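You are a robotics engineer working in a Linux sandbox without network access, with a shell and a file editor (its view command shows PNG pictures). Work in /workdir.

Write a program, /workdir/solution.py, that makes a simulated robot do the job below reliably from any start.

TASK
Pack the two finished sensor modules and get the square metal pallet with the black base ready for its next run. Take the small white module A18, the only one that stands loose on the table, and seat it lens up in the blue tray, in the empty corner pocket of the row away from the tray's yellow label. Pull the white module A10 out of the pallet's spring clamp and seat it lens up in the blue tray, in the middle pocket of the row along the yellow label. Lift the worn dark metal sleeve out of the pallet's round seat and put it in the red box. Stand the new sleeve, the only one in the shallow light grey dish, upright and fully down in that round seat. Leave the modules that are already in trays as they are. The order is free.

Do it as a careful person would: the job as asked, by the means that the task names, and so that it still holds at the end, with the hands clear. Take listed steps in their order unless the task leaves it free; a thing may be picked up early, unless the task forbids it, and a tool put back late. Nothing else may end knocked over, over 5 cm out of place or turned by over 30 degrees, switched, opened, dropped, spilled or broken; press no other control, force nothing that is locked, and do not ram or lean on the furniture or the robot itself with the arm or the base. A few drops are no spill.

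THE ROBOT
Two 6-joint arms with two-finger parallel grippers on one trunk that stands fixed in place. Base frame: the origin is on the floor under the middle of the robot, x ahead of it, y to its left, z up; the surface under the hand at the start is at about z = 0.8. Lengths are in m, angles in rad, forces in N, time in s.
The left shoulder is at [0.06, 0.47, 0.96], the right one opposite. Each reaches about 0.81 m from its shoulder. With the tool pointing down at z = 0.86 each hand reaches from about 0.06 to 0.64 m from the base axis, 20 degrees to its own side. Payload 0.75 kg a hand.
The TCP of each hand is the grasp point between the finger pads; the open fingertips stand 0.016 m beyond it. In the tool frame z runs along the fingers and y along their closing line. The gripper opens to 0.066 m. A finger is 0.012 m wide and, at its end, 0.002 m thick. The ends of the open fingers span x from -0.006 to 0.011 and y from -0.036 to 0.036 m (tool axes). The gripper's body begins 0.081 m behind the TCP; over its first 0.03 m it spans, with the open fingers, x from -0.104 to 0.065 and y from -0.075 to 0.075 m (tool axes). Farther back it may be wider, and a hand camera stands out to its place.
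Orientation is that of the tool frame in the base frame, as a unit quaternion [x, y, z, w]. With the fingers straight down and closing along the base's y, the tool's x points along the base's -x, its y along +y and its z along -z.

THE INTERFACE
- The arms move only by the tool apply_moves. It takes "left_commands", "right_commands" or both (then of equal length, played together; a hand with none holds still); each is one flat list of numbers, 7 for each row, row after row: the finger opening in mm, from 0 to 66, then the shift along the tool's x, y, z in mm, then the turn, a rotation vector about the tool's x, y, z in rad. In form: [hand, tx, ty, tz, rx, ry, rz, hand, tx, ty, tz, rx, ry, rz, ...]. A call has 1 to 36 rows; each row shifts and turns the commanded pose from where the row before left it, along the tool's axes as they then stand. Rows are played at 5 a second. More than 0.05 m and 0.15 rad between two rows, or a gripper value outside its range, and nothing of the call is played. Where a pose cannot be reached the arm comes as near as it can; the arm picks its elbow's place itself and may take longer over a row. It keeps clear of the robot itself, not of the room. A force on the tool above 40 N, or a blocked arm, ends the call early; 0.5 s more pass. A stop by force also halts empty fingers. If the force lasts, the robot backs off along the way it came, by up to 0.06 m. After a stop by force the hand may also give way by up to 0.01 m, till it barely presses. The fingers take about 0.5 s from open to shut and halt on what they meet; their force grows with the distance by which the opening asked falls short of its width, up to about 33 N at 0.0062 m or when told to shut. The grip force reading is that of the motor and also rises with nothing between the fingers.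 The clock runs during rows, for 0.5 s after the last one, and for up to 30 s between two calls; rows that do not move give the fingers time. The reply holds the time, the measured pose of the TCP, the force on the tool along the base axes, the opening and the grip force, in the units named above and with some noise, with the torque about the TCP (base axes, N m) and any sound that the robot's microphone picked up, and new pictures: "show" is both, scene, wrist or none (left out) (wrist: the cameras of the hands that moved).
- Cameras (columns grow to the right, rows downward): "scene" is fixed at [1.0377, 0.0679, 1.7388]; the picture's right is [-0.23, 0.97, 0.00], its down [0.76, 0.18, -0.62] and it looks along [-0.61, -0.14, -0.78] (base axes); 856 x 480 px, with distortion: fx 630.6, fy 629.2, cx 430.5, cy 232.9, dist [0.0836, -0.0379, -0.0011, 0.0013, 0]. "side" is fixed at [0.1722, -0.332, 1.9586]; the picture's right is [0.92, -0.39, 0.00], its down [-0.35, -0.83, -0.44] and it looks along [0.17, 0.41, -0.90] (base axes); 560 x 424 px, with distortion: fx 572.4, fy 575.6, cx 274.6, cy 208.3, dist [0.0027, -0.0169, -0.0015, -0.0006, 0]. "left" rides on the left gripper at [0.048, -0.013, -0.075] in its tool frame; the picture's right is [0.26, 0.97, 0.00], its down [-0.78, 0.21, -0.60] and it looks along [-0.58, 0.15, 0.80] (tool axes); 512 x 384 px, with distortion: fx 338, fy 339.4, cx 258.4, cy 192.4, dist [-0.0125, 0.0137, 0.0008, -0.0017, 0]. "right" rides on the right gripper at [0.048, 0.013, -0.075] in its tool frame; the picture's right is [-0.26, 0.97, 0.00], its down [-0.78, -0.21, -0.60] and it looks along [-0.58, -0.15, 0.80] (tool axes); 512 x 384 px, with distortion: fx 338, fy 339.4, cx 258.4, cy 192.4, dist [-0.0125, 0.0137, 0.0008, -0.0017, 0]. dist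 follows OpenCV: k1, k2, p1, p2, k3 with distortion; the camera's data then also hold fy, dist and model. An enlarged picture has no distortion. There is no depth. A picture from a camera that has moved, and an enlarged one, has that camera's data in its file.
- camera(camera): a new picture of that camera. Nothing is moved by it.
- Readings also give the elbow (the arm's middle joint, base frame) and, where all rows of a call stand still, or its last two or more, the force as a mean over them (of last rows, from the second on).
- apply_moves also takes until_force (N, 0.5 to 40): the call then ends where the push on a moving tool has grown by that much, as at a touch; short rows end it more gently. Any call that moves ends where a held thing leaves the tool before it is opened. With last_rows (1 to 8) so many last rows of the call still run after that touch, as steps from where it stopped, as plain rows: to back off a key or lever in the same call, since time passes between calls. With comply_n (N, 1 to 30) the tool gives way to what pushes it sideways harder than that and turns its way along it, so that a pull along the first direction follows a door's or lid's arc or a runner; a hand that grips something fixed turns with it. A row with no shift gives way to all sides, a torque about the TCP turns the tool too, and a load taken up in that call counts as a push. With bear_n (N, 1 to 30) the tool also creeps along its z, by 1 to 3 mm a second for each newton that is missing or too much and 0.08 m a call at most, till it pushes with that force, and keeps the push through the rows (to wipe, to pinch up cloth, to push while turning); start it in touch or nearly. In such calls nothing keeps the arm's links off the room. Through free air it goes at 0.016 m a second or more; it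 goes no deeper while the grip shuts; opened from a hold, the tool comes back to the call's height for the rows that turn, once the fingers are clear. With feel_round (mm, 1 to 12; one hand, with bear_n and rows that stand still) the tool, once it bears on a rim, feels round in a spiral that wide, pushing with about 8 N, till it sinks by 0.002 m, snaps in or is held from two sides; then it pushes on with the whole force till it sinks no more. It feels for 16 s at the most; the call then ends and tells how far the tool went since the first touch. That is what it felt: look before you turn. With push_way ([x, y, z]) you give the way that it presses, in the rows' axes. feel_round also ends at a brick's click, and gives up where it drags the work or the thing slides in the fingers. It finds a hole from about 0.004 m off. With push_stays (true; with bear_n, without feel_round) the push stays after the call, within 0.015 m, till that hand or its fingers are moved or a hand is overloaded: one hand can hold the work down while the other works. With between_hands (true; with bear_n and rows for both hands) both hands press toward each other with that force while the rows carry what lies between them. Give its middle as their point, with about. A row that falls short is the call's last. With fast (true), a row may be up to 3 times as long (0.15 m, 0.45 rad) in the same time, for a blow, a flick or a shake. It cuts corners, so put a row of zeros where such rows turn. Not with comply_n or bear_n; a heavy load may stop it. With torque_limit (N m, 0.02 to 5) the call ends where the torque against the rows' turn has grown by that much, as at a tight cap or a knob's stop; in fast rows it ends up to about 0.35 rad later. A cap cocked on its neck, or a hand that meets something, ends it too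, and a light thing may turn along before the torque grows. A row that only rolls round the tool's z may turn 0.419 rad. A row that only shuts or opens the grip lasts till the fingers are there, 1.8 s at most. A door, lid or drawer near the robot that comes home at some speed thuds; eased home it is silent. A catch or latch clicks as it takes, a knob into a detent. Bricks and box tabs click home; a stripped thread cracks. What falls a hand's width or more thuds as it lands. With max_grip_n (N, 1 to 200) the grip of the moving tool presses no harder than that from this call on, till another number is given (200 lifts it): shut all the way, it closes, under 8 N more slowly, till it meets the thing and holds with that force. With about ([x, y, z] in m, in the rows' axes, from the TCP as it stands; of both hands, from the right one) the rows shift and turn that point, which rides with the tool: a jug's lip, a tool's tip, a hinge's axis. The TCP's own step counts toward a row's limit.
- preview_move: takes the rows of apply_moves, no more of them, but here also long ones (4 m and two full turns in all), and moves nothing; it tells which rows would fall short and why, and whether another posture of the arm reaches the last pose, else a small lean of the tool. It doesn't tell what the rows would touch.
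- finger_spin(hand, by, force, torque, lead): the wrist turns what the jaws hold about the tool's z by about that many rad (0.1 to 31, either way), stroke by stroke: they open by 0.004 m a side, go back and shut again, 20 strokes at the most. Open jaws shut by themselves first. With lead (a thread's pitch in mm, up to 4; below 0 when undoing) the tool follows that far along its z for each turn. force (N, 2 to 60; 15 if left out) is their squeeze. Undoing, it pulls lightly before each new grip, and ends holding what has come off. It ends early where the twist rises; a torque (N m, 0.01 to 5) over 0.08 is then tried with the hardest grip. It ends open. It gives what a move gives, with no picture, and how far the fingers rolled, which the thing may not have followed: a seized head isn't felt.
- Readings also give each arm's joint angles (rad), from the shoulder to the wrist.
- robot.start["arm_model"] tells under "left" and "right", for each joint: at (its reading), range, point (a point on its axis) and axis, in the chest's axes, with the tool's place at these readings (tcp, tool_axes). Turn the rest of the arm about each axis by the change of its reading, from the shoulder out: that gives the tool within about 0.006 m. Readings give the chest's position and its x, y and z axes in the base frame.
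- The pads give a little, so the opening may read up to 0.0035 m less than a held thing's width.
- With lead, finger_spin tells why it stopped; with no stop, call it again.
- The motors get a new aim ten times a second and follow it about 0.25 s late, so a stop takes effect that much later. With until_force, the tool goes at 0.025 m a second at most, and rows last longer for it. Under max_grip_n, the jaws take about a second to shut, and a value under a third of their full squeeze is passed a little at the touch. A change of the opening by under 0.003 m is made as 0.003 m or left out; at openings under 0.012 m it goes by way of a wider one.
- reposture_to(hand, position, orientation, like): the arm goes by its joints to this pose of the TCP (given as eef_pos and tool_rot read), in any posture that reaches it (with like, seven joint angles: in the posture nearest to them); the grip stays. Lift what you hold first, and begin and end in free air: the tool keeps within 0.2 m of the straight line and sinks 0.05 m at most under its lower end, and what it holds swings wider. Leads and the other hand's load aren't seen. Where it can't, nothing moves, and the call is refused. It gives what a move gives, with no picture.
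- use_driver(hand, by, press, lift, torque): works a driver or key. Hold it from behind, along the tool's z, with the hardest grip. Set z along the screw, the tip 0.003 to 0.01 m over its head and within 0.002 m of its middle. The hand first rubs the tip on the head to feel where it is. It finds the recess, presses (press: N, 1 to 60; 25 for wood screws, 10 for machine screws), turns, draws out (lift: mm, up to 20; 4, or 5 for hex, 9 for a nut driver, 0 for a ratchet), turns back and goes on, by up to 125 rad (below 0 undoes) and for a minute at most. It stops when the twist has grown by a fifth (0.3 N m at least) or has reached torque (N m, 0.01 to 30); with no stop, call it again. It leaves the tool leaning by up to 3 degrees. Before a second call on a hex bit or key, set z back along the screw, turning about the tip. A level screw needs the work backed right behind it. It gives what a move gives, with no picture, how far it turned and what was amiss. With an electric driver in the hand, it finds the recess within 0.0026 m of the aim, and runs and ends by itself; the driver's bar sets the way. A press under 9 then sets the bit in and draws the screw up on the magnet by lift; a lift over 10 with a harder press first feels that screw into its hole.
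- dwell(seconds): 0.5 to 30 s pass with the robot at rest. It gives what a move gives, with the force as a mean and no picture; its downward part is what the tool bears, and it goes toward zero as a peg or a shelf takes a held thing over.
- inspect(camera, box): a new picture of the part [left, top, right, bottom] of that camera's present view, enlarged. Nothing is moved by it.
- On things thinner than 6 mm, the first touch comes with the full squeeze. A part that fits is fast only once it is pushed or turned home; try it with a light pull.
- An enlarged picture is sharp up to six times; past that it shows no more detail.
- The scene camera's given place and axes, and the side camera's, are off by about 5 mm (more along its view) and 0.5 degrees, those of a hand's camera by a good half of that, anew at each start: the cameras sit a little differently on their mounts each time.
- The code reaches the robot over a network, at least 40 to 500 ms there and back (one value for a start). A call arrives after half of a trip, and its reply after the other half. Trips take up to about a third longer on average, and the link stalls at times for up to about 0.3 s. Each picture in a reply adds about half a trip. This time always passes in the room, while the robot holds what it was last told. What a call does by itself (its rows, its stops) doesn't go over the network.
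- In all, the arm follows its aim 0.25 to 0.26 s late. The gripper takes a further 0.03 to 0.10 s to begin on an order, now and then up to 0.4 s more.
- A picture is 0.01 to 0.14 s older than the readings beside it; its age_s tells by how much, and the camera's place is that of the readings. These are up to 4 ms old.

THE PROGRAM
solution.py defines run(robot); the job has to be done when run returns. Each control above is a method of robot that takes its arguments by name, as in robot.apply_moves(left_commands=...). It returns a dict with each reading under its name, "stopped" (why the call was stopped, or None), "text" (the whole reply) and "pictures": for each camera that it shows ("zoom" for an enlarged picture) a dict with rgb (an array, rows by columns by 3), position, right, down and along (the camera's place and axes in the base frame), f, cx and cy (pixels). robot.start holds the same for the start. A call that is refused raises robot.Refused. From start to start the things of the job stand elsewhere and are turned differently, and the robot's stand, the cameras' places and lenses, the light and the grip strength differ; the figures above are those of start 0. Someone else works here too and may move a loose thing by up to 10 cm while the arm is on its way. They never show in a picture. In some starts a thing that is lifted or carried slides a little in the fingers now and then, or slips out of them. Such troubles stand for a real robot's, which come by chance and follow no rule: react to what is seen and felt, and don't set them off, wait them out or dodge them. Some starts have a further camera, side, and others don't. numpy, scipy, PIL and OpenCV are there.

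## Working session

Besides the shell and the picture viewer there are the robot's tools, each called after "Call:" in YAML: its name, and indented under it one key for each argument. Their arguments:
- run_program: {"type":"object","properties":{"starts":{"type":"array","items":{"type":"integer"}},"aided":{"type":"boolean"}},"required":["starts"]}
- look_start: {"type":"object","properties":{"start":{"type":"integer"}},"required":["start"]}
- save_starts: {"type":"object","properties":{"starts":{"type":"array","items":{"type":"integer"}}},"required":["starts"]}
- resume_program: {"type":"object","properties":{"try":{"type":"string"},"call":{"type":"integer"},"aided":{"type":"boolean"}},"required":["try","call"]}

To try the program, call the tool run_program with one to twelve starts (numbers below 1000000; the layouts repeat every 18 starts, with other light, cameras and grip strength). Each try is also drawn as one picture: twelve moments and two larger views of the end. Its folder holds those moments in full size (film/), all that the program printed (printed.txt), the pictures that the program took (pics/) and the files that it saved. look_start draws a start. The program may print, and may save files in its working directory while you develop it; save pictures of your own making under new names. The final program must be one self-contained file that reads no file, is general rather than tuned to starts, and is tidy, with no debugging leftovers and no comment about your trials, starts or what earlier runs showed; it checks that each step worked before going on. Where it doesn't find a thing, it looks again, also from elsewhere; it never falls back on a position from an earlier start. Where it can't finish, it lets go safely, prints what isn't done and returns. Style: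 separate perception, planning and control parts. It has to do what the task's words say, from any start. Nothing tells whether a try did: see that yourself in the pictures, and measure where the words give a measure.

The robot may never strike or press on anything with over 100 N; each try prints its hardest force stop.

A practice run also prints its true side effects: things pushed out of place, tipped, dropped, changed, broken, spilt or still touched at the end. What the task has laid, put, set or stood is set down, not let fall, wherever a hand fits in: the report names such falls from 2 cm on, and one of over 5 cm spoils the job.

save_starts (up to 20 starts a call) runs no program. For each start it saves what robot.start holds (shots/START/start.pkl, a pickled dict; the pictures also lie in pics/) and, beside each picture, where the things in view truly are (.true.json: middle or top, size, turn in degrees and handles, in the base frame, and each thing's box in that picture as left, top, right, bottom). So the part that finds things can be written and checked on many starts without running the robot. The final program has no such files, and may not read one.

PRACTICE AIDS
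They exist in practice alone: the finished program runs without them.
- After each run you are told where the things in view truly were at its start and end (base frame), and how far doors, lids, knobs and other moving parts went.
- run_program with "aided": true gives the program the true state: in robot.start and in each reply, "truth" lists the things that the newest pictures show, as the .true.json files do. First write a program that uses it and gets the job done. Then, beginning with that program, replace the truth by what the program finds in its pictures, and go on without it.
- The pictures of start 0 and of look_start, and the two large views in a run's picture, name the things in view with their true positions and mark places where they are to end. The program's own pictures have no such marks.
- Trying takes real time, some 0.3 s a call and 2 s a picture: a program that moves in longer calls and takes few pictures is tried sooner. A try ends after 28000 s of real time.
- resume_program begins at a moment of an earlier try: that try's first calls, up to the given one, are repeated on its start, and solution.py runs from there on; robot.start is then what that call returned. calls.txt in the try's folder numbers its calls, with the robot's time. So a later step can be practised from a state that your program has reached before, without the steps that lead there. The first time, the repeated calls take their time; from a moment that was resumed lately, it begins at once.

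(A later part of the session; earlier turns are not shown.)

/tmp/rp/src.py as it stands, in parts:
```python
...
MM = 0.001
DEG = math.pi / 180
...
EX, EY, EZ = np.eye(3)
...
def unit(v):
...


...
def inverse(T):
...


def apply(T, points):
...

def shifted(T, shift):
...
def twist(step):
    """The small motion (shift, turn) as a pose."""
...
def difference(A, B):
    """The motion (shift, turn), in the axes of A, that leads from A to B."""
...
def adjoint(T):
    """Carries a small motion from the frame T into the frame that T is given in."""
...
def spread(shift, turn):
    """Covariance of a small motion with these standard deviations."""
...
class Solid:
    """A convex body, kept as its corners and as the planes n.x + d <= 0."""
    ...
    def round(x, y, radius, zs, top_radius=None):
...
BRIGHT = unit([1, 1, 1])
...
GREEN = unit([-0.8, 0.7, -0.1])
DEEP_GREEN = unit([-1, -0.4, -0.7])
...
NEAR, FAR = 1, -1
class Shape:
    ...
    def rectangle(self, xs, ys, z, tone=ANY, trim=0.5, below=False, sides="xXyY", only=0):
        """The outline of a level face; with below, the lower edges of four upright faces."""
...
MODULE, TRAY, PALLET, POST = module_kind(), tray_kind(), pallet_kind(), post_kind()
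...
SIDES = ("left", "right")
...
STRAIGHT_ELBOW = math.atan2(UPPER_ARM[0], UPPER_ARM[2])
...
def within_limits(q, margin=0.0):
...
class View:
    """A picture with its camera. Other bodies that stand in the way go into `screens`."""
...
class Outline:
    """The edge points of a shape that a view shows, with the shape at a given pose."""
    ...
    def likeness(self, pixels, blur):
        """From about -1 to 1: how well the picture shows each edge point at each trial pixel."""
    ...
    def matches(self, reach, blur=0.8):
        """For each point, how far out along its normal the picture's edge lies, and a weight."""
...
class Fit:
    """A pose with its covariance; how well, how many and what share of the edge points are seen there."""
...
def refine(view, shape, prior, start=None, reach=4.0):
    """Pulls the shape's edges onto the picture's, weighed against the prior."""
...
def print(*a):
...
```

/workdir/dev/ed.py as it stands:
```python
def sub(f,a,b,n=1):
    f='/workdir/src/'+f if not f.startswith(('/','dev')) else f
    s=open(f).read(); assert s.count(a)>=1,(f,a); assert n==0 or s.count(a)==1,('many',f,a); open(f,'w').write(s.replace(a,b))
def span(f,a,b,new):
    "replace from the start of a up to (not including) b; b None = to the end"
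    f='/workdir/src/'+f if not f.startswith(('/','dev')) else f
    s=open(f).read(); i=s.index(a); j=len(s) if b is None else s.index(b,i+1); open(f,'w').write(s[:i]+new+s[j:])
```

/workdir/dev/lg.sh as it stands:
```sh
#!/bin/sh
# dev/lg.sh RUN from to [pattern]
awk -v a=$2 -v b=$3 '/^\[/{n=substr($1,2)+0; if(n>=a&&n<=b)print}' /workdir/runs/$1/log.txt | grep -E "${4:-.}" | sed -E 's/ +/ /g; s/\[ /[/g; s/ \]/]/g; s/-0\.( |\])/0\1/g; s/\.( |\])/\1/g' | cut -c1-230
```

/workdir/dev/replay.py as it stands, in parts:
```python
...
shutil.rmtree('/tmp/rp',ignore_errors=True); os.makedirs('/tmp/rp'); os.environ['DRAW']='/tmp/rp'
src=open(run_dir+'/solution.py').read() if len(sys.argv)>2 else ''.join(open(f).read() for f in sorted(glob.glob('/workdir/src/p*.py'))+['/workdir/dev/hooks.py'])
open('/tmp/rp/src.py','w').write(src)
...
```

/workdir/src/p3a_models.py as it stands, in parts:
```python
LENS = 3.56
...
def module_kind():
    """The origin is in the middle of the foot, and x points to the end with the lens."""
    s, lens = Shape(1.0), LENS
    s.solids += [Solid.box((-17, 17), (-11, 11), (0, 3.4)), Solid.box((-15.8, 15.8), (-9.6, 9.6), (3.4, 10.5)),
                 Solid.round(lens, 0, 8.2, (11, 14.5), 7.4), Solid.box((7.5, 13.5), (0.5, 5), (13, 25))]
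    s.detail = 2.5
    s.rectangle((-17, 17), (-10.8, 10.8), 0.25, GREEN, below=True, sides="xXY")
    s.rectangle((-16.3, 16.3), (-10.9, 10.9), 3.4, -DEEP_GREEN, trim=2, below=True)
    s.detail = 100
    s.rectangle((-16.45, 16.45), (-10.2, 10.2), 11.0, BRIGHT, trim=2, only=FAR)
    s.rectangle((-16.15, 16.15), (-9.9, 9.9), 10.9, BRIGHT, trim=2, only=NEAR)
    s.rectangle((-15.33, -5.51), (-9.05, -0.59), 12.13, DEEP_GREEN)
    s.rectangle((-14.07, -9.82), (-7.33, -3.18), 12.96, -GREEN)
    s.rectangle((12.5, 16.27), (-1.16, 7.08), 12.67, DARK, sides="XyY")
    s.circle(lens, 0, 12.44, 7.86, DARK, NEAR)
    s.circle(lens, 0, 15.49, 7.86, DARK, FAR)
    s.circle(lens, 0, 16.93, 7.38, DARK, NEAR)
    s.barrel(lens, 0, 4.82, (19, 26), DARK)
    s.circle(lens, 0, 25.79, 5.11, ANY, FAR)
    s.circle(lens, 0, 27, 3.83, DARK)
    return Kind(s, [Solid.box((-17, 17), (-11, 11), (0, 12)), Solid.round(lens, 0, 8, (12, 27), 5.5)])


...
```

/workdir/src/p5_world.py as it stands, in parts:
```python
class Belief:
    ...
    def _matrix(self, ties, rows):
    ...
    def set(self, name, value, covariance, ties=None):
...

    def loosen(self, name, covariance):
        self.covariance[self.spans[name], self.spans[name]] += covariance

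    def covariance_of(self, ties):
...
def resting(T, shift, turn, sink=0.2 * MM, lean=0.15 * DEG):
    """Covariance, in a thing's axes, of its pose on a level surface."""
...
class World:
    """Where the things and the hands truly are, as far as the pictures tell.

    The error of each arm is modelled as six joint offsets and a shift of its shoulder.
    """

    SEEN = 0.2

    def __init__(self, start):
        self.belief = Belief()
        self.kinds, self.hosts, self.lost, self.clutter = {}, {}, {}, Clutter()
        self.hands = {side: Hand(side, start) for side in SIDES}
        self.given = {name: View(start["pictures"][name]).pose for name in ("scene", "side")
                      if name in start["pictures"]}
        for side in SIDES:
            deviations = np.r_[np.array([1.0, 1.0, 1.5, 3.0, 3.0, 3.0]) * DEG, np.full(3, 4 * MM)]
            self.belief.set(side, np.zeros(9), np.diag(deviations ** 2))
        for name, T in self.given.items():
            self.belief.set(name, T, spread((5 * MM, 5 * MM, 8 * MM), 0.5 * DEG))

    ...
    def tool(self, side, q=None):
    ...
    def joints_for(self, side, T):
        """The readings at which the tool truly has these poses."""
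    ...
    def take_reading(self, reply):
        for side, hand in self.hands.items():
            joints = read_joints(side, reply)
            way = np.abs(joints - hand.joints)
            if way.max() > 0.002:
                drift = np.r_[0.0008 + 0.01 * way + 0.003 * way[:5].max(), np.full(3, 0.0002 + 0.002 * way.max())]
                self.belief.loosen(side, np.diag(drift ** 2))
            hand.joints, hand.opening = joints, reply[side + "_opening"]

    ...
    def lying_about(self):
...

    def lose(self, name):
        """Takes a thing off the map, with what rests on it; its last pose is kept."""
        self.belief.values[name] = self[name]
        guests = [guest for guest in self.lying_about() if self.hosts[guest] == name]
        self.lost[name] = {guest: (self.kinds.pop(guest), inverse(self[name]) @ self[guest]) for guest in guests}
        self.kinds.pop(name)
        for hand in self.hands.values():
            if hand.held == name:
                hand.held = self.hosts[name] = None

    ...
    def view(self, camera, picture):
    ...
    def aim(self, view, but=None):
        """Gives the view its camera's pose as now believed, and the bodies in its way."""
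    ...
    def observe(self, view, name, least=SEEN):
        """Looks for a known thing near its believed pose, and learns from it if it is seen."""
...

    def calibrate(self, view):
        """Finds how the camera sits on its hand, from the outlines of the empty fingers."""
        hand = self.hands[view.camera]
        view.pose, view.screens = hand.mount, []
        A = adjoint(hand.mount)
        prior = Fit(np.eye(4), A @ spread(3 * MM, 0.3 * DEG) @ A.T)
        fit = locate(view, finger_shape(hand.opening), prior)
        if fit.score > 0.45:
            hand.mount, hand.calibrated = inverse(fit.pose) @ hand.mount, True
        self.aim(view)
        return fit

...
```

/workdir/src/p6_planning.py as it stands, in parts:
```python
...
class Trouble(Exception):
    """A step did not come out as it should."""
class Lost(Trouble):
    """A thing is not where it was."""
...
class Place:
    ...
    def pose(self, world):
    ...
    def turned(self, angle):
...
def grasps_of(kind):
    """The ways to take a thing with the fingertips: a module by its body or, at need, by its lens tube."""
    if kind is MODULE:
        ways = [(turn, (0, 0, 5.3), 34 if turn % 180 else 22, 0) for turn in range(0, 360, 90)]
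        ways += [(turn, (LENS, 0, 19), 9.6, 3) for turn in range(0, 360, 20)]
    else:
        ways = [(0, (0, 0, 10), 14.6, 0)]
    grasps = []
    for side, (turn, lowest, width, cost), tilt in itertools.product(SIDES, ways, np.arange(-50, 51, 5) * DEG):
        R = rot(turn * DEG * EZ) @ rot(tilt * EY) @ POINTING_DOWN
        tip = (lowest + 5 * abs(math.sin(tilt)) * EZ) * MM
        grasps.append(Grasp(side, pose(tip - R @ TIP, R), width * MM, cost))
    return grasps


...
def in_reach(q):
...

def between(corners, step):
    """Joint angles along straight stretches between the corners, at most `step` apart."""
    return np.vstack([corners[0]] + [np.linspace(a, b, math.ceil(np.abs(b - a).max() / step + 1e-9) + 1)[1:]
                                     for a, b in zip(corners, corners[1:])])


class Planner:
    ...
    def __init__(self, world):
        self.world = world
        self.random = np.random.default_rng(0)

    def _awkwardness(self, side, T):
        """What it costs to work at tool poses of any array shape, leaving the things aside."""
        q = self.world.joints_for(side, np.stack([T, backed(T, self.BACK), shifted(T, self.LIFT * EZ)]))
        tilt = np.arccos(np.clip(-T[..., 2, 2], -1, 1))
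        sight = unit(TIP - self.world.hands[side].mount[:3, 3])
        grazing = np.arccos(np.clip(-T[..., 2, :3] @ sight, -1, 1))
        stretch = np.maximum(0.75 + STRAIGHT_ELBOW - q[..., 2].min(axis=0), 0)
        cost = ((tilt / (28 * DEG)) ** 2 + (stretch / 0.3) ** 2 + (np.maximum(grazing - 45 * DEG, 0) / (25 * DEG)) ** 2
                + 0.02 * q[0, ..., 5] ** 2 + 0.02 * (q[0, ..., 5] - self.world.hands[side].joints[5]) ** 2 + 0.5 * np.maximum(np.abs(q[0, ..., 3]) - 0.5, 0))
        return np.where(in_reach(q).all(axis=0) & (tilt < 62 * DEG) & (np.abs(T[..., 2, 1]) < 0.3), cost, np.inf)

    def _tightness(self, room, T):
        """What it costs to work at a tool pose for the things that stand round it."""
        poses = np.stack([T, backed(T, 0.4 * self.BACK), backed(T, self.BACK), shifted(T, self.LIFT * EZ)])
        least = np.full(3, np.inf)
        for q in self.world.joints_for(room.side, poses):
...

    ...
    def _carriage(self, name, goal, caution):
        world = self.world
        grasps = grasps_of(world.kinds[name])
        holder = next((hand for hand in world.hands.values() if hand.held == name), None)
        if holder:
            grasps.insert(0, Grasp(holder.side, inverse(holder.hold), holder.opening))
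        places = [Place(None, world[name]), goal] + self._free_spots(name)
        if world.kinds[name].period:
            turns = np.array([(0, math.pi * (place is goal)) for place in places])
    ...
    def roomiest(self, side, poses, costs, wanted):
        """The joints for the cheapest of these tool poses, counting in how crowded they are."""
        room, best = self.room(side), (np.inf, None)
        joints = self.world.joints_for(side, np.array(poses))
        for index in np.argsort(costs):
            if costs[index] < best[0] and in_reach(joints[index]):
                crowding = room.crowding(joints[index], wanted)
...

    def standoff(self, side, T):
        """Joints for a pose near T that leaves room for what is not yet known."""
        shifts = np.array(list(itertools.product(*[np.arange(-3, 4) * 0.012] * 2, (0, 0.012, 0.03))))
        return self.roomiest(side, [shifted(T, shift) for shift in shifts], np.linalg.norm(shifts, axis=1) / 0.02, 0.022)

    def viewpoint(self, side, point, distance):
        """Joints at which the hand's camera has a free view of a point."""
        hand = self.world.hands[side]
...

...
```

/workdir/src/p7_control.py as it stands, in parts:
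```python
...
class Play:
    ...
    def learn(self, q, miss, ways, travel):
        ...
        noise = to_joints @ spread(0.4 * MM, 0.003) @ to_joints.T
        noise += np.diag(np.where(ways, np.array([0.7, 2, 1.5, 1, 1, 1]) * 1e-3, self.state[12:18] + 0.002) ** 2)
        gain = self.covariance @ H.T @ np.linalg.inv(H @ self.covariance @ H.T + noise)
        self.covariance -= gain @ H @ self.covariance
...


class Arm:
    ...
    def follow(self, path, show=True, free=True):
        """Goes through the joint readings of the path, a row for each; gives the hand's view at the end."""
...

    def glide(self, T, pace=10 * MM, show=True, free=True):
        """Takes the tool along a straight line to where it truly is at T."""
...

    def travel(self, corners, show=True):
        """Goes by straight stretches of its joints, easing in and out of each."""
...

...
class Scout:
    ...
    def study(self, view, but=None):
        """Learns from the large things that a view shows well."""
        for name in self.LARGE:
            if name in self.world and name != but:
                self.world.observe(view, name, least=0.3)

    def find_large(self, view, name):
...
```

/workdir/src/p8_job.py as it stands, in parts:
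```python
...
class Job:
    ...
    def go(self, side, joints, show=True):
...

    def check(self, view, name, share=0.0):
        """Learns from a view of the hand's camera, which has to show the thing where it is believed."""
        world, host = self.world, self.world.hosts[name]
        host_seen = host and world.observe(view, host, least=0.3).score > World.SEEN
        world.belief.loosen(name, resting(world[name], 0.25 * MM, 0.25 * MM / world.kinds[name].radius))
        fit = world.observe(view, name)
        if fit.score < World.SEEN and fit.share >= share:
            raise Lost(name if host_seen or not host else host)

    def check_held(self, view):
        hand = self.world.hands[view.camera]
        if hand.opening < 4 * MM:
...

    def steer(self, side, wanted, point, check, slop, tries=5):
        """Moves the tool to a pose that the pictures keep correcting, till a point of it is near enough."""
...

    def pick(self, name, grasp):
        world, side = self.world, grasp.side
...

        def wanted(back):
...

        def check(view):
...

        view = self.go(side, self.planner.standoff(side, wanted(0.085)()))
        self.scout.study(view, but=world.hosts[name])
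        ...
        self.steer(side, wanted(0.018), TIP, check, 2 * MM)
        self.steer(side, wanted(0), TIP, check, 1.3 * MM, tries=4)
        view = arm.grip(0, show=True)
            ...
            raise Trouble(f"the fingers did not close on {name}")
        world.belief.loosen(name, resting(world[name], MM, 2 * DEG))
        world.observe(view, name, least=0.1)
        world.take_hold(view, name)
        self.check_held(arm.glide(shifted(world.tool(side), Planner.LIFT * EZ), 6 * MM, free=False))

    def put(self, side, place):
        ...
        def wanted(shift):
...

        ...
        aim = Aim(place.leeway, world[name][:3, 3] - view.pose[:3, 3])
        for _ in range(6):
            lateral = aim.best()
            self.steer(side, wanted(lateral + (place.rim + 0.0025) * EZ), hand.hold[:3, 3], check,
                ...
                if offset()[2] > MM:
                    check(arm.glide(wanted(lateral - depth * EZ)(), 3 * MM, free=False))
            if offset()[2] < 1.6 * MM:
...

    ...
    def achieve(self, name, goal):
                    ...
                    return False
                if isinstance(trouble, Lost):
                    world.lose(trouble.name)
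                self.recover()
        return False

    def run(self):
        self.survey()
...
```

```bash
cd /workdir && cat > dev/g4.py <<'EOF'
from lib import *
D=pickle.load(open('/tmp/modviews.pkl','rb'))
def key(r):
    z=round(r[2]*1000,1)
    if abs(r[5])>0.9: return ('barrel',)
    flat=abs(r[3])>0.999 or abs(r[4])>0.999
    side=''
    if z in(0.2,0.3,3.4,11.0,10.9,12.1,12.7) : side=('x' if r[0]<0 else 'X') if abs(r[4])>0.999 else ('y' if r[1]<0 else 'Y')
    if z==12.1: side='xXyY'[int(np.argmax([-r[6],r[6],-r[7],r[7]]))]
    if z==12.7: side='xXyY'[int(np.argmax([-r[6],r[6],-r[7],r[7]]))]
    return (z,side)
S={};tot=[]
for d,n,p,vp,T,scr in D:
    v=View(p); v.pose=vp; v.screens=[Solid(np.zeros((1,3)),pl) for pl in scr]
    W=vp@T
    fit=refine(v,MODULE.shape,Fit(W,spread(MM,DEG)),reach=1.5)
    o=Outline(v,MODULE.shape,fit.pose)
    if not len(o): continue
    el=math.degrees(math.asin(unit(apply(inverse(W),vp[:3,3]))[2]))
    L=o.likeness(o.pixels[:,None],1.0)[:,0]; off,w=o.matches(1.5)
    b=0 if el<38 else 1 if el<55 else 2 if el<72 else 3
    tot.append((b,fit.score,o.depth.mean()))
    for r,l,f,k,dp in zip(o.rows,L,off,w,o.depth): S.setdefault(key(r),[[],[],[],[]])[b].append((l,f*dp/0.338,k))
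tot=np.array(tot)
print([(int((tot[:,0]==b).sum()),np.percentile(tot[tot[:,0]==b,1],[0,10,50]).round(2)) for b in range(4)])
for k in sorted(S,key=str):
    print('%-14s'%str(k),' | '.join('n%3.0f L%5.2f off%5.2f'%(len(a)/(tot[:,0]==b).sum(),np.mean([x[0] for x in a]),np.average([x[1] for x in a],weights=[x[2]+1e-9 for x in a])) if a else ' '*20 for b,a in enumerate(S[k])))
EOF
cd dev && python3 g4.py
```

```text
[(12, array([0.2 , 0.29, 0.39])), (25, array([0.4 , 0.43, 0.47])), (22, array([0.29, 0.31, 0.4 ])), (81, array([0.33, 0.43, 0.5 ]))]
('barrel',)    n 12 L 0.55 off-0.06 | n 13 L 0.32 off-0.04 | n  8 L-0.33 off-0.08 |                     
(np.float64(0.2), 'X') n  7 L 0.42 off-0.38 |                      |                      |                     
(np.float64(0.2), 'x') n 12 L 0.46 off-0.25 | n 11 L 0.45 off-0.24 |                      |                     
(np.float64(10.9), 'X') n  5 L 0.08 off 0.07 |                      | n  8 L-0.22 off 0.01 | n  1 L-0.20 off 0.33
(np.float64(10.9), 'Y')                      |                      |                      | n  1 L 0.65 off 0.23
(np.float64(10.9), 'x') n 11 L 0.60 off-0.04 | n  9 L 0.61 off 0.05 | n  1 L 0.71 off 0.13 | n  0 L 0.83 off 0.53
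(np.float64(10.9), 'y') n  9 L 0.66 off 0.05 | n 20 L 0.60 off 0.02 | n 15 L 0.70 off 0.06 | n  4 L 0.71 off 0.16
(np.float64(11.0), 'X') n  3 L-0.43 off 0.20 | n 10 L-0.03 off-0.09 | n  1 L-0.12 off-0.21 | n  5 L 0.03 off-0.01
(np.float64(11.0), 'Y') n 22 L 0.41 off 0.10 | n 20 L 0.47 off 0.10 | n 15 L 0.38 off-0.08 | n 18 L 0.51 off 0.08
(np.float64(11.0), 'x') n  4 L-0.78 off 0.19 | n  1 L 0.17 off-0.04 | n 14 L 0.27 off 0.10 | n 12 L 0.66 off 0.06
(np.float64(11.0), 'y')                      |                      | n  4 L 0.42 off 0.04 | n 12 L 0.65 off 0.02
(np.float64(12.1), 'X') n  6 L 0.36 off-0.10 | n  7 L 0.58 off-0.10 | n  6 L 0.57 off-0.02 | n  7 L 0.67 off-0.08
(np.float64(12.1), 'Y') n  8 L 0.49 off-0.22 | n  9 L 0.74 off-0.19 | n  8 L 0.63 off-0.00 | n  9 L 0.78 off-0.11
(np.float64(12.1), 'x') n  7 L 0.73 off-0.06 | n  7 L 0.77 off-0.10 | n  7 L 0.64 off-0.17 | n  7 L 0.74 off-0.09
(np.float64(12.1), 'y') n  9 L 0.69 off-0.09 | n  9 L 0.78 off-0.05 | n  8 L 0.71 off-0.08 | n  9 L 0.75 off-0.09
(np.float64(12.4), '') n 20 L 0.66 off-0.05 | n 21 L 0.62 off-0.04 | n 15 L 0.20 off 0.22 | n  7 L-0.11 off-0.02
(np.float64(12.7), 'X') n  3 L 0.37 off 0.47 | n  4 L 0.33 off 0.02 | n  6 L 0.47 off 0.06 | n  6 L 0.21 off 0.13
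(np.float64(12.7), 'Y') n  3 L 0.33 off-0.18 | n  1 L 0.25 off 0.00 | n  2 L 0.73 off 0.02 | n  3 L 0.74 off-0.17
(np.float64(12.7), 'y') n  1 L 0.49 off 0.35 | n  2 L 0.34 off 0.39 | n  3 L 0.67 off-0.03 | n  3 L 0.69 off-0.13
(np.float64(13.0), '') n 12 L-0.23 off 0.00 | n 12 L 0.15 off-0.12 | n 11 L 0.03 off-0.20 | n 12 L 0.22 off-0.14
(np.float64(15.5), '') n 12 L 0.05 off 0.10 | n 10 L 0.31 off-0.01 | n  9 L 0.52 off-0.11 | n 19 L 0.62 off-0.24
(np.float64(16.9), '') n 18 L 0.52 off-0.08 | n 20 L 0.68 off-0.00 | n 14 L 0.62 off-0.08 | n  7 L 0.64 off-0.06
(np.float64(25.8), '') n 15 L 0.28 off 0.00 | n 15 L 0.58 off-0.01 | n 14 L 0.53 off-0.16 | n 13 L 0.42 off 0.01
(np.float64(27.0), '') n 22 L 0.29 off-0.02 | n 24 L 0.45 off 0.08 | n 22 L 0.63 off 0.07 | n 24 L 0.43 off 0.02
(np.float64(3.4), 'X') n  6 L 0.80 off 0.21 | n  0 L-0.75 off 0.00 |                      |                     
(np.float64(3.4), 'Y') n  2 L-0.76 off 0.58 | n  0 L-0.69 off 0.96 |                      |                     
(np.float64(3.4), 'x') n 12 L 0.76 off 0.27 | n  9 L 0.81 off 0.17 |                      |                     
(np.float64(3.4), 'y') n  5 L-0.38 off-0.19 | n 20 L 0.32 off 0.09 | n  9 L-0.21 off-0.06 |                     
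```

```bash
cd /workdir && dev/lg.sh 012_start7 53 84 'obs ri [^A]|PUT' | cut -c1-250; for d in runs/012_start*; do grep -E "obs (ri|le) (post|dish|box|tray|pallet)" $d/log.txt | sed -E 's/ +/ /g; s/\[ /[/g' | awk '$6>=0.3 && $8>=25 {gsub(/[\[\]]/,""); if ($12*$12+$13*$13+$14*$14>64) print}' ; done | cut -c1-100
```

```text
[53] PUT A10 [0.4 0.6 0.3 -0.2 0.2 0.5] true [1 -1 14] tilt 0 play [-0.2 -17.9 -7 -0.3 -2.6 -1.1 2.3 18.5 2.4 2 1.8 1.8 -45.5 20.7] err [-0.5 0.1 0.1 -0.4 -1.9 1.1] [-0.9 4.7 1]
[57] obs ri pallet sc 0.60 n 161 sh 0.21 inn [1.6 -5.3 -0.6 -0.5 0.2 -0.2]
[57] obs ri tray sc 0.42 n 135 sh 0.17 inn [-0.4 -0.1 -0.7 0.1 0 -0.1]
[68] obs ri pallet sc 0.57 n 208 sh 0.27 inn [1.2 0.1 0.7 0.1 -0.1 -0.1]
[68] obs ri tray sc 0.44 n 149 sh 0.19 inn [-0.3 -0.3 -0.1 0 0.1 0]
[73] obs ri pallet sc 0.58 n 131 sh 0.29 inn [-0.8 -6 4.4 -0.4 -0.7 0.6]
[73] obs ri dish sc 0.49 n 80 sh 0.61 inn [-0.1 1.1 -1.2 0.3 -0.3 0]
[83] obs ri pallet sc 0.48 n 132 sh 0.28 inn [-6.9 -18.5 7.3 -1.2 0.4 0]
[83] obs ri dish sc 0.42 n 88 sh 0.67 inn [7 0.2 -1 -0.1 -0.6 0.9]
13 obs le pallet sc 0.48 n 700 sh 0.99 inn 13.9 46.7 -14.1 4.9 -1.5 0.3
14 obs ri pallet sc 0.44 n 445 sh 0.58 inn 15.9 4. 8.8 0.4 -1. -0.8
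14 obs ri tray sc 0.56 n 265 sh 1.00 inn 3. 6.7 -4.3 -0.2 -0.6 -0.2
30 obs le tray sc 0.50 n 393 sh 0.69 inn -3.5 0.8 -9.7 0.8 0.5 -0.5
14 obs le pallet sc 0.47 n 391 sh 0.49 inn -0.6 12.5 3.4 0.9 -1. 0.1
15 obs ri pallet sc 0.49 n 45 sh 0.06 inn 17.7 -3.1 0.8 -0. -0.4 -1.6
15 obs ri tray sc 0.53 n 115 sh 0.43 inn -12.2 -29.5 25.4 -0.4 -0.4 -0.1
15 obs ri post sc 0.51 n 261 sh 0.69 inn 3.6 8. -11.1 0.4 -1.5 -0.2
17 obs le post sc 0.33 n 42 sh 0.13 inn 10.4 2.7 -3.8 -0.2 -0.1 0.9
14 obs le pallet sc 0.50 n 423 sh 0.53 inn 5.5 3.2 7.3 -0.1 -0.8 0. 
14 obs le pallet sc 0.49 n 271 sh 0.34 inn -4.1 -18.7 21.9 -3. 0.9 1.7
15 obs ri tray sc 0.60 n 117 sh 0.44 inn 27.4 0.1 0.2 0.3 -1.1 -3.1
17 obs le dish sc 0.71 n 81 sh 0.35 inn -10.4 -2.9 -6.3 -0.2 0. -1.2
58 obs ri pallet sc 0.55 n 152 sh 0.22 inn -5.2 -6.5 1.2 -0.7 1.4 -0.1
14 obs le pallet sc 0.47 n 687 sh 0.88 inn 3. 7.7 -7.4 1.3 -0.6 -1.6
15 obs ri pallet sc 0.50 n 201 sh 0.26 inn -3.8 -16.5 -16.5 -1.8 0.8 -0.3
15 obs ri tray sc 0.60 n 231 sh 0.87 inn 4.1 5.9 -4. -0.3 -0.8 0.1
79 obs ri pallet sc 0.64 n 59 sh 0.08 inn 8.7 -11. 10.3 -0.1 -0.2 -0.8
18 obs le pallet sc 0.53 n 447 sh 0.56 inn 2. -18.6 14.5 -2.5 -1.5 0.5
19 obs ri tray sc 0.59 n 74 sh 0.28 inn 7.9 -12.9 -9.7 -1.1 0.6 -2. 
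19 obs ri dish sc 0.47 n 122 sh 0.92 inn -6.1 -8.4 -16.4 -2.2 3.6 -1.7
19 obs ri post sc 0.59 n 256 sh 0.68 inn 6. 9.7 -7.9 1.6 1.8 0.6
58 obs ri tray sc 0.54 n 216 sh 0.28 inn -13.1 -8.7 -1.5 0. 0.4 1.7
17 obs le pallet sc 0.46 n 700 sh 1.00 inn 2.9 19.9 -11.9 0.7 1.4 1.3
18 obs ri pallet sc 0.38 n 512 sh 0.67 inn -16. -13.6 -26.6 -3.5 -1.1 2.9
33 obs le tray sc 0.66 n 155 sh 0.59 inn -2.8 3. -15.7 1.3 1.2 -0.2
83 obs ri pallet sc 0.48 n 132 sh 0.28 inn -6.9 -18.5 7.3 -1.2 0.4 -0. 
13 obs le pallet sc 0.50 n 293 sh 0.37 inn -0.5 8.4 4.9 0. 1.7 2.5
14 obs ri pallet sc 0.62 n 67 sh 0.08 inn 22.6 -131.7 -118.4 -12.5 3.6 -6.2
48 obs ri post sc 0.75 n 31 sh 0.09 inn 1.5 36.9 -5.8 2. -1.4 1.7
68 obs ri tray sc 0.45 n 246 sh 0.33 inn 16.8 18. 14.9 2.7 -3.8 0.5
```

```bash
cd /workdir && cat > /tmp/e.py <<'EOF'
import sys; sys.path.insert(0,'/workdir/dev')
from ed import *
# model
sub('p3a_models.py','''-DEEP_GREEN, trim=2, below=True)''','''-DEEP_GREEN, trim=2, below=True, sides="xXy")''')
sub('p3a_models.py','''11.0, BRIGHT, trim=2, only=FAR)''','''11.0, BRIGHT, trim=2, sides="xyY", only=FAR)''')
sub('p3a_models.py','''10.9, BRIGHT, trim=2, only=NEAR)''','''10.9, BRIGHT, trim=2, sides="xyY", only=NEAR)''')
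sub('p3a_models.py','''    s.rectangle((-14.07, -9.82), (-7.33, -3.18), 12.96, -GREEN)
''','')
# belief
sub('p5_world.py','''    def loosen(self, name, covariance):
        self.covariance[self.spans[name], self.spans[name]] += covariance
''','''    def loosen(self, covariance, effects):
        """Allows for an unseen change, which moves each named value by its matrix in `effects`."""
        G = self._matrix({name: matrix.T for name, matrix in effects.items()}, len(covariance)).T
        self.covariance += G @ covariance @ G.T
''')
sub('p5_world.py','''    SEEN = 0.2

''','''    SEEN = 0.2
    ARM_ERROR = np.diag(np.r_[np.array([1.0, 1.0, 1.5, 3.0, 3.0, 3.0]) * DEG, np.full(3, 4 * MM)] ** 2)

''')
sub('p5_world.py','''            deviations = np.r_[np.array([1.0, 1.0, 1.5, 3.0, 3.0, 3.0]) * DEG, np.full(3, 4 * MM)]
            self.belief.set(side, np.zeros(9), np.diag(deviations ** 2))
''','''            self.belief.set(side, np.zeros(9), self.ARM_ERROR)
''')
sub('p5_world.py','''self.belief.loosen(side, np.diag(drift ** 2))''','''self.belief.loosen(np.diag(drift ** 2), {side: np.eye(9)})''')
sub('p5_world.py','''    def lose(self, name):
        """Takes a thing off the map, with what rests on it; its last pose is kept."""
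        self.belief.values[name] = self[name]
        guests = [guest for guest in self.lying_about() if self.hosts[guest] == name]
        self.lost[name] = {guest: (self.kinds.pop(guest), inverse(self[name]) @ self[guest]) for guest in guests}
''','''    def guests(self, host):
        return [name for name in self.lying_about() if self.hosts[name] == host]

    def unsettle(self, name, shift, turn):
        """Allows for a thing having slid and turned on its ground, with all that rests on it."""
        effects = {other: adjoint(inverse(self[other]) @ self[name]) for other in [name] + self.guests(name)}
        self.belief.loosen(resting(self[name], shift, turn), effects)

    def lose(self, name):
        """Takes a thing off the map, with what rests on it; its last pose is kept."""
        self.belief.values[name] = self[name]
        self.lost[name] = {guest: (self.kinds.pop(guest), inverse(self[name]) @ self[guest])
                           for guest in self.guests(name)}
''')
sub('p5_world.py','''    def calibrate(self, view):''','''    def observe_widely(self, view, name):
        """Looks farther out for a thing, as if it had been nudged or the arm's error had changed."""
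        kept = self.belief.covariance.copy()
        self.belief.loosen(self.ARM_ERROR / 4, {view.camera: np.eye(9)})
        self.unsettle(name, 4 * MM, 6 * DEG)
        fit = self.observe(view, name, least=self.CLEAR)
        if fit.score < self.CLEAR or fit.count < 25:
            self.belief.covariance = kept
            return False
        return True

    def in_sight(self, view, name):
        """The share of a thing's edges that the view should show."""
        self.aim(view, but=name)
        return Outline(view, self.kinds[name].shape, self[name], most=100).share

    def calibrate(self, view):''')
sub('p5_world.py','''    SEEN = 0.2
''','''    SEEN, CLEAR = 0.2, 0.3
''')
sub('p7_control.py','''        for name in self.LARGE:
            if name in self.world and name != but:
                self.world.observe(view, name, least=0.3)
''','''        world = self.world
        shares = {name: world.in_sight(view, name) for name in self.LARGE if name in world and name != but}
        for name in sorted(shares, key=shares.get, reverse=True):
            if shares[name] > 0.35:
                world.unsettle(name, 0.5 * MM, 0.3 * DEG)
                world.observe(view, name, least=World.CLEAR)
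''')
# control
sub('p7_control.py','''        noise += np.diag(np.where(ways, np.array([0.7, 2, 1.5, 1, 1, 1]) * 1e-3, self.state[12:18] + 0.002) ** 2)
''','''        moving = np.array([0.7, 2, 1.5, 1, 1, 1]) * 1e-3 * (1 + 3 * min(travel, 0.7))
        noise += np.diag(np.where(ways, moving, self.state[12:18] + 0.002) ** 2)
''')
span('p7_control.py','    def glide(self','    def travel(','''    def glide(self, *poses, pace=10 * MM, show=True, free=True):
        """Takes the tool along straight lines to where it truly is at these poses."""
        path = []
        for start, end in zip((self.world.tool(self.side),) + poses, poses):
            step = difference(start, end)
            count = 1 + int(max(np.linalg.norm(step[:3]) / pace, np.linalg.norm(step[3:]) / 0.06))
            shares = np.sin(np.arange(1, count + 1) / count * math.pi / 2)
            path += [start @ twist(share * step) for share in shares] + [end] * 2 * (end is not poses[-1])
        path = self.world.joints_for(self.side, np.array(path))
        if not within_limits(path).all():
            raise Trouble(f"the {self.side} arm cannot reach that far")
        return self.follow(path, show, free)

''')
# planning
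sub('p6_planning.py','''        ways += [(turn, (LENS, 0, 19), 9.6, 3) for turn in range(0, 360, 20)]
''','''        ways += [(end + 12 + askew, (LENS, 0, 19), 9.6, 3 + (askew / 20) ** 2)
                 for end in (0, 180) for askew in range(-36, 37, 12)]
''')
sub('p6_planning.py','''        self.random = np.random.default_rng(0)
''','''        self.random = np.random.default_rng(0)
        self.failures = {side: [] for side in SIDES}

    def failed(self, side, T):
        """Notes that work at this tool pose went wrong, so that others are preferred from now on."""
        self.failures[side].append(T)
''')
span('p6_planning.py','''        stretch = np.maximum(0.75''','''    def _tightness''','''        cost = ((tilt / (28 * DEG)) ** 2 + (np.maximum(grazing - 45 * DEG, 0) / (25 * DEG)) ** 2 + strain(q).max(axis=0)
                + 0.02 * (q[0, ..., 5] - self.world.hands[side].joints[5]) ** 2)
        for failure in self.failures[side]:
            D = inverse(failure) @ T
            cost += 2.5 * (np.linalg.norm(D[..., :3, 3], axis=-1) < 0.03) * (np.trace(D, axis1=-2, axis2=-1) > 3.8)
        return np.where(in_reach(q).all(axis=0) & (tilt < 62 * DEG) & (np.abs(T[..., 2, 1]) < 0.3), cost, np.inf)

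''')
sub('p6_planning.py','''def between(corners''','''def strain(q):
    """What it costs to stand with the elbow nearly straight or the wrist far turned."""
    stretch = np.maximum(0.75 + STRAIGHT_ELBOW - q[..., 2], 0)
    twisted, rolled = np.abs(q[..., 3]), np.abs(q[..., 5])
    return ((stretch / 0.22) ** 2 + 0.5 * np.maximum(twisted - 0.5, 0)
            + 0.02 * rolled ** 2 + (np.maximum(rolled - 2.6, 0) / 0.2) ** 2)


def between(corners''')
sub('p6_planning.py','''        joints = self.world.joints_for(side, np.array(poses))
        for index''','''        joints = self.world.joints_for(side, np.array(poses))
        costs = costs + strain(joints)
        for index''')
span('p6_planning.py','''    def standoff(self''','''    def viewpoint''','''    def standoff(self, side, T):
        """Joints for a pose near T that leaves room for what is not yet known and keeps the work in view."""
        shifts = np.array(list(itertools.product(*[np.arange(-3, 4) * 0.012] * 2, (0, 0.012, 0.03))))
        costs = np.linalg.norm(shifts, axis=1) / 0.02 + np.maximum(-shifts @ T[:3, 0], 0) / 0.008
        return self.roomiest(side, [shifted(T, shift) for shift in shifts], costs, 0.022)

''')
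# job
span('p8_job.py','    def check(self','    def check_held','''    def check(self, view, name, share=0.0):
        """Learns from a view of the hand's camera, which has to show the thing about where it is believed."""
        world, host = self.world, self.world.hosts[name]
        host_seen = host and world.observe(view, host, least=World.CLEAR).score > World.SEEN
        world.unsettle(name, 0.25 * MM, 0.25 * MM / world.kinds[name].radius)
        if world.in_sight(view, name) < share or world.observe(view, name).score > World.SEEN:
            return
        if not world.observe_widely(view, name):
            raise Lost(name if host_seen or not host else host)

''')
span('p8_job.py','    def steer(self','    def pick','''    def steer(self, side, wanted, point, check, slop):
        """Moves the tool to a pose that the pictures keep correcting, till a point of it is near enough.

        Where a small correction does not overcome the joints' friction, the tool comes down anew.
        """
        world, run_up = self.world, []
        for attempt in range(7):
            check(self.arms[side].glide(*run_up, wanted()))
            miss = apply(world.tool(side), point) - apply(wanted(), point)
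            if np.linalg.norm(miss / slop) < 1 + 0.25 * max(attempt - 1, 0):
                return miss
            run_up = [shifted(wanted(), 0.01 * EZ)] if miss[2] < -2 * MM or attempt % 3 == 2 else []
        raise Trouble(f"the {side} hand does not settle")

''')
sub('p8_job.py','''view = self.go(side, self.planner.standoff(side, wanted(0.085)()))''','''view = self.go(side, self.planner.standoff(side, wanted(0.085)() @ pose(6 * MM * EX)))''')
sub('p8_job.py','''1.3 * MM, tries=4)''','''1.4 * MM)''')
sub('p8_job.py','''        world.belief.loosen(name, resting(world[name], MM, 2 * DEG))
        world.observe(view, name, least=0.1)
''','''        world.unsettle(name, 1.2 * MM, 12 * DEG)
        if world.observe(view, name).score < World.SEEN:
            raise Trouble(f"{name} does not sit between the fingers as planned")
''')
sub('p8_job.py','''Planner.LIFT * EZ), 6 * MM, free=False))''','''Planner.LIFT * EZ), pace=6 * MM, free=False))''')
sub('p8_job.py','''depth * EZ)(), 3 * MM, free=False))''','''depth * EZ)(), pace=3 * MM, free=False))''')
sub('p8_job.py','''                if isinstance(trouble, Lost):
                    world.lose(trouble.name)
''','''                if isinstance(trouble, Lost):
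                    world.lose(trouble.name)
                else:
                    for side in SIDES:
                        self.planner.failed(side, world.tool(side))
''')
sub('p8_job.py','''        for _ in range(6):
            lateral''','''        for _ in range(4):
            lateral''')
EOF
python3 /tmp/e.py && grep -n "loosen" src/*.py && ./build.sh dev
```

```text
src/p5_world.py:32:    def loosen(self, covariance, effects):
src/p5_world.py:120:                self.belief.loosen(np.diag(drift ** 2), {side: np.eye(9)})
src/p5_world.py:152:        self.belief.loosen(resting(self[name], shift, turn), effects)
src/p5_world.py:219:        self.belief.loosen(self.ARM_ERROR / 4, {view.camera: np.eye(9)})
```

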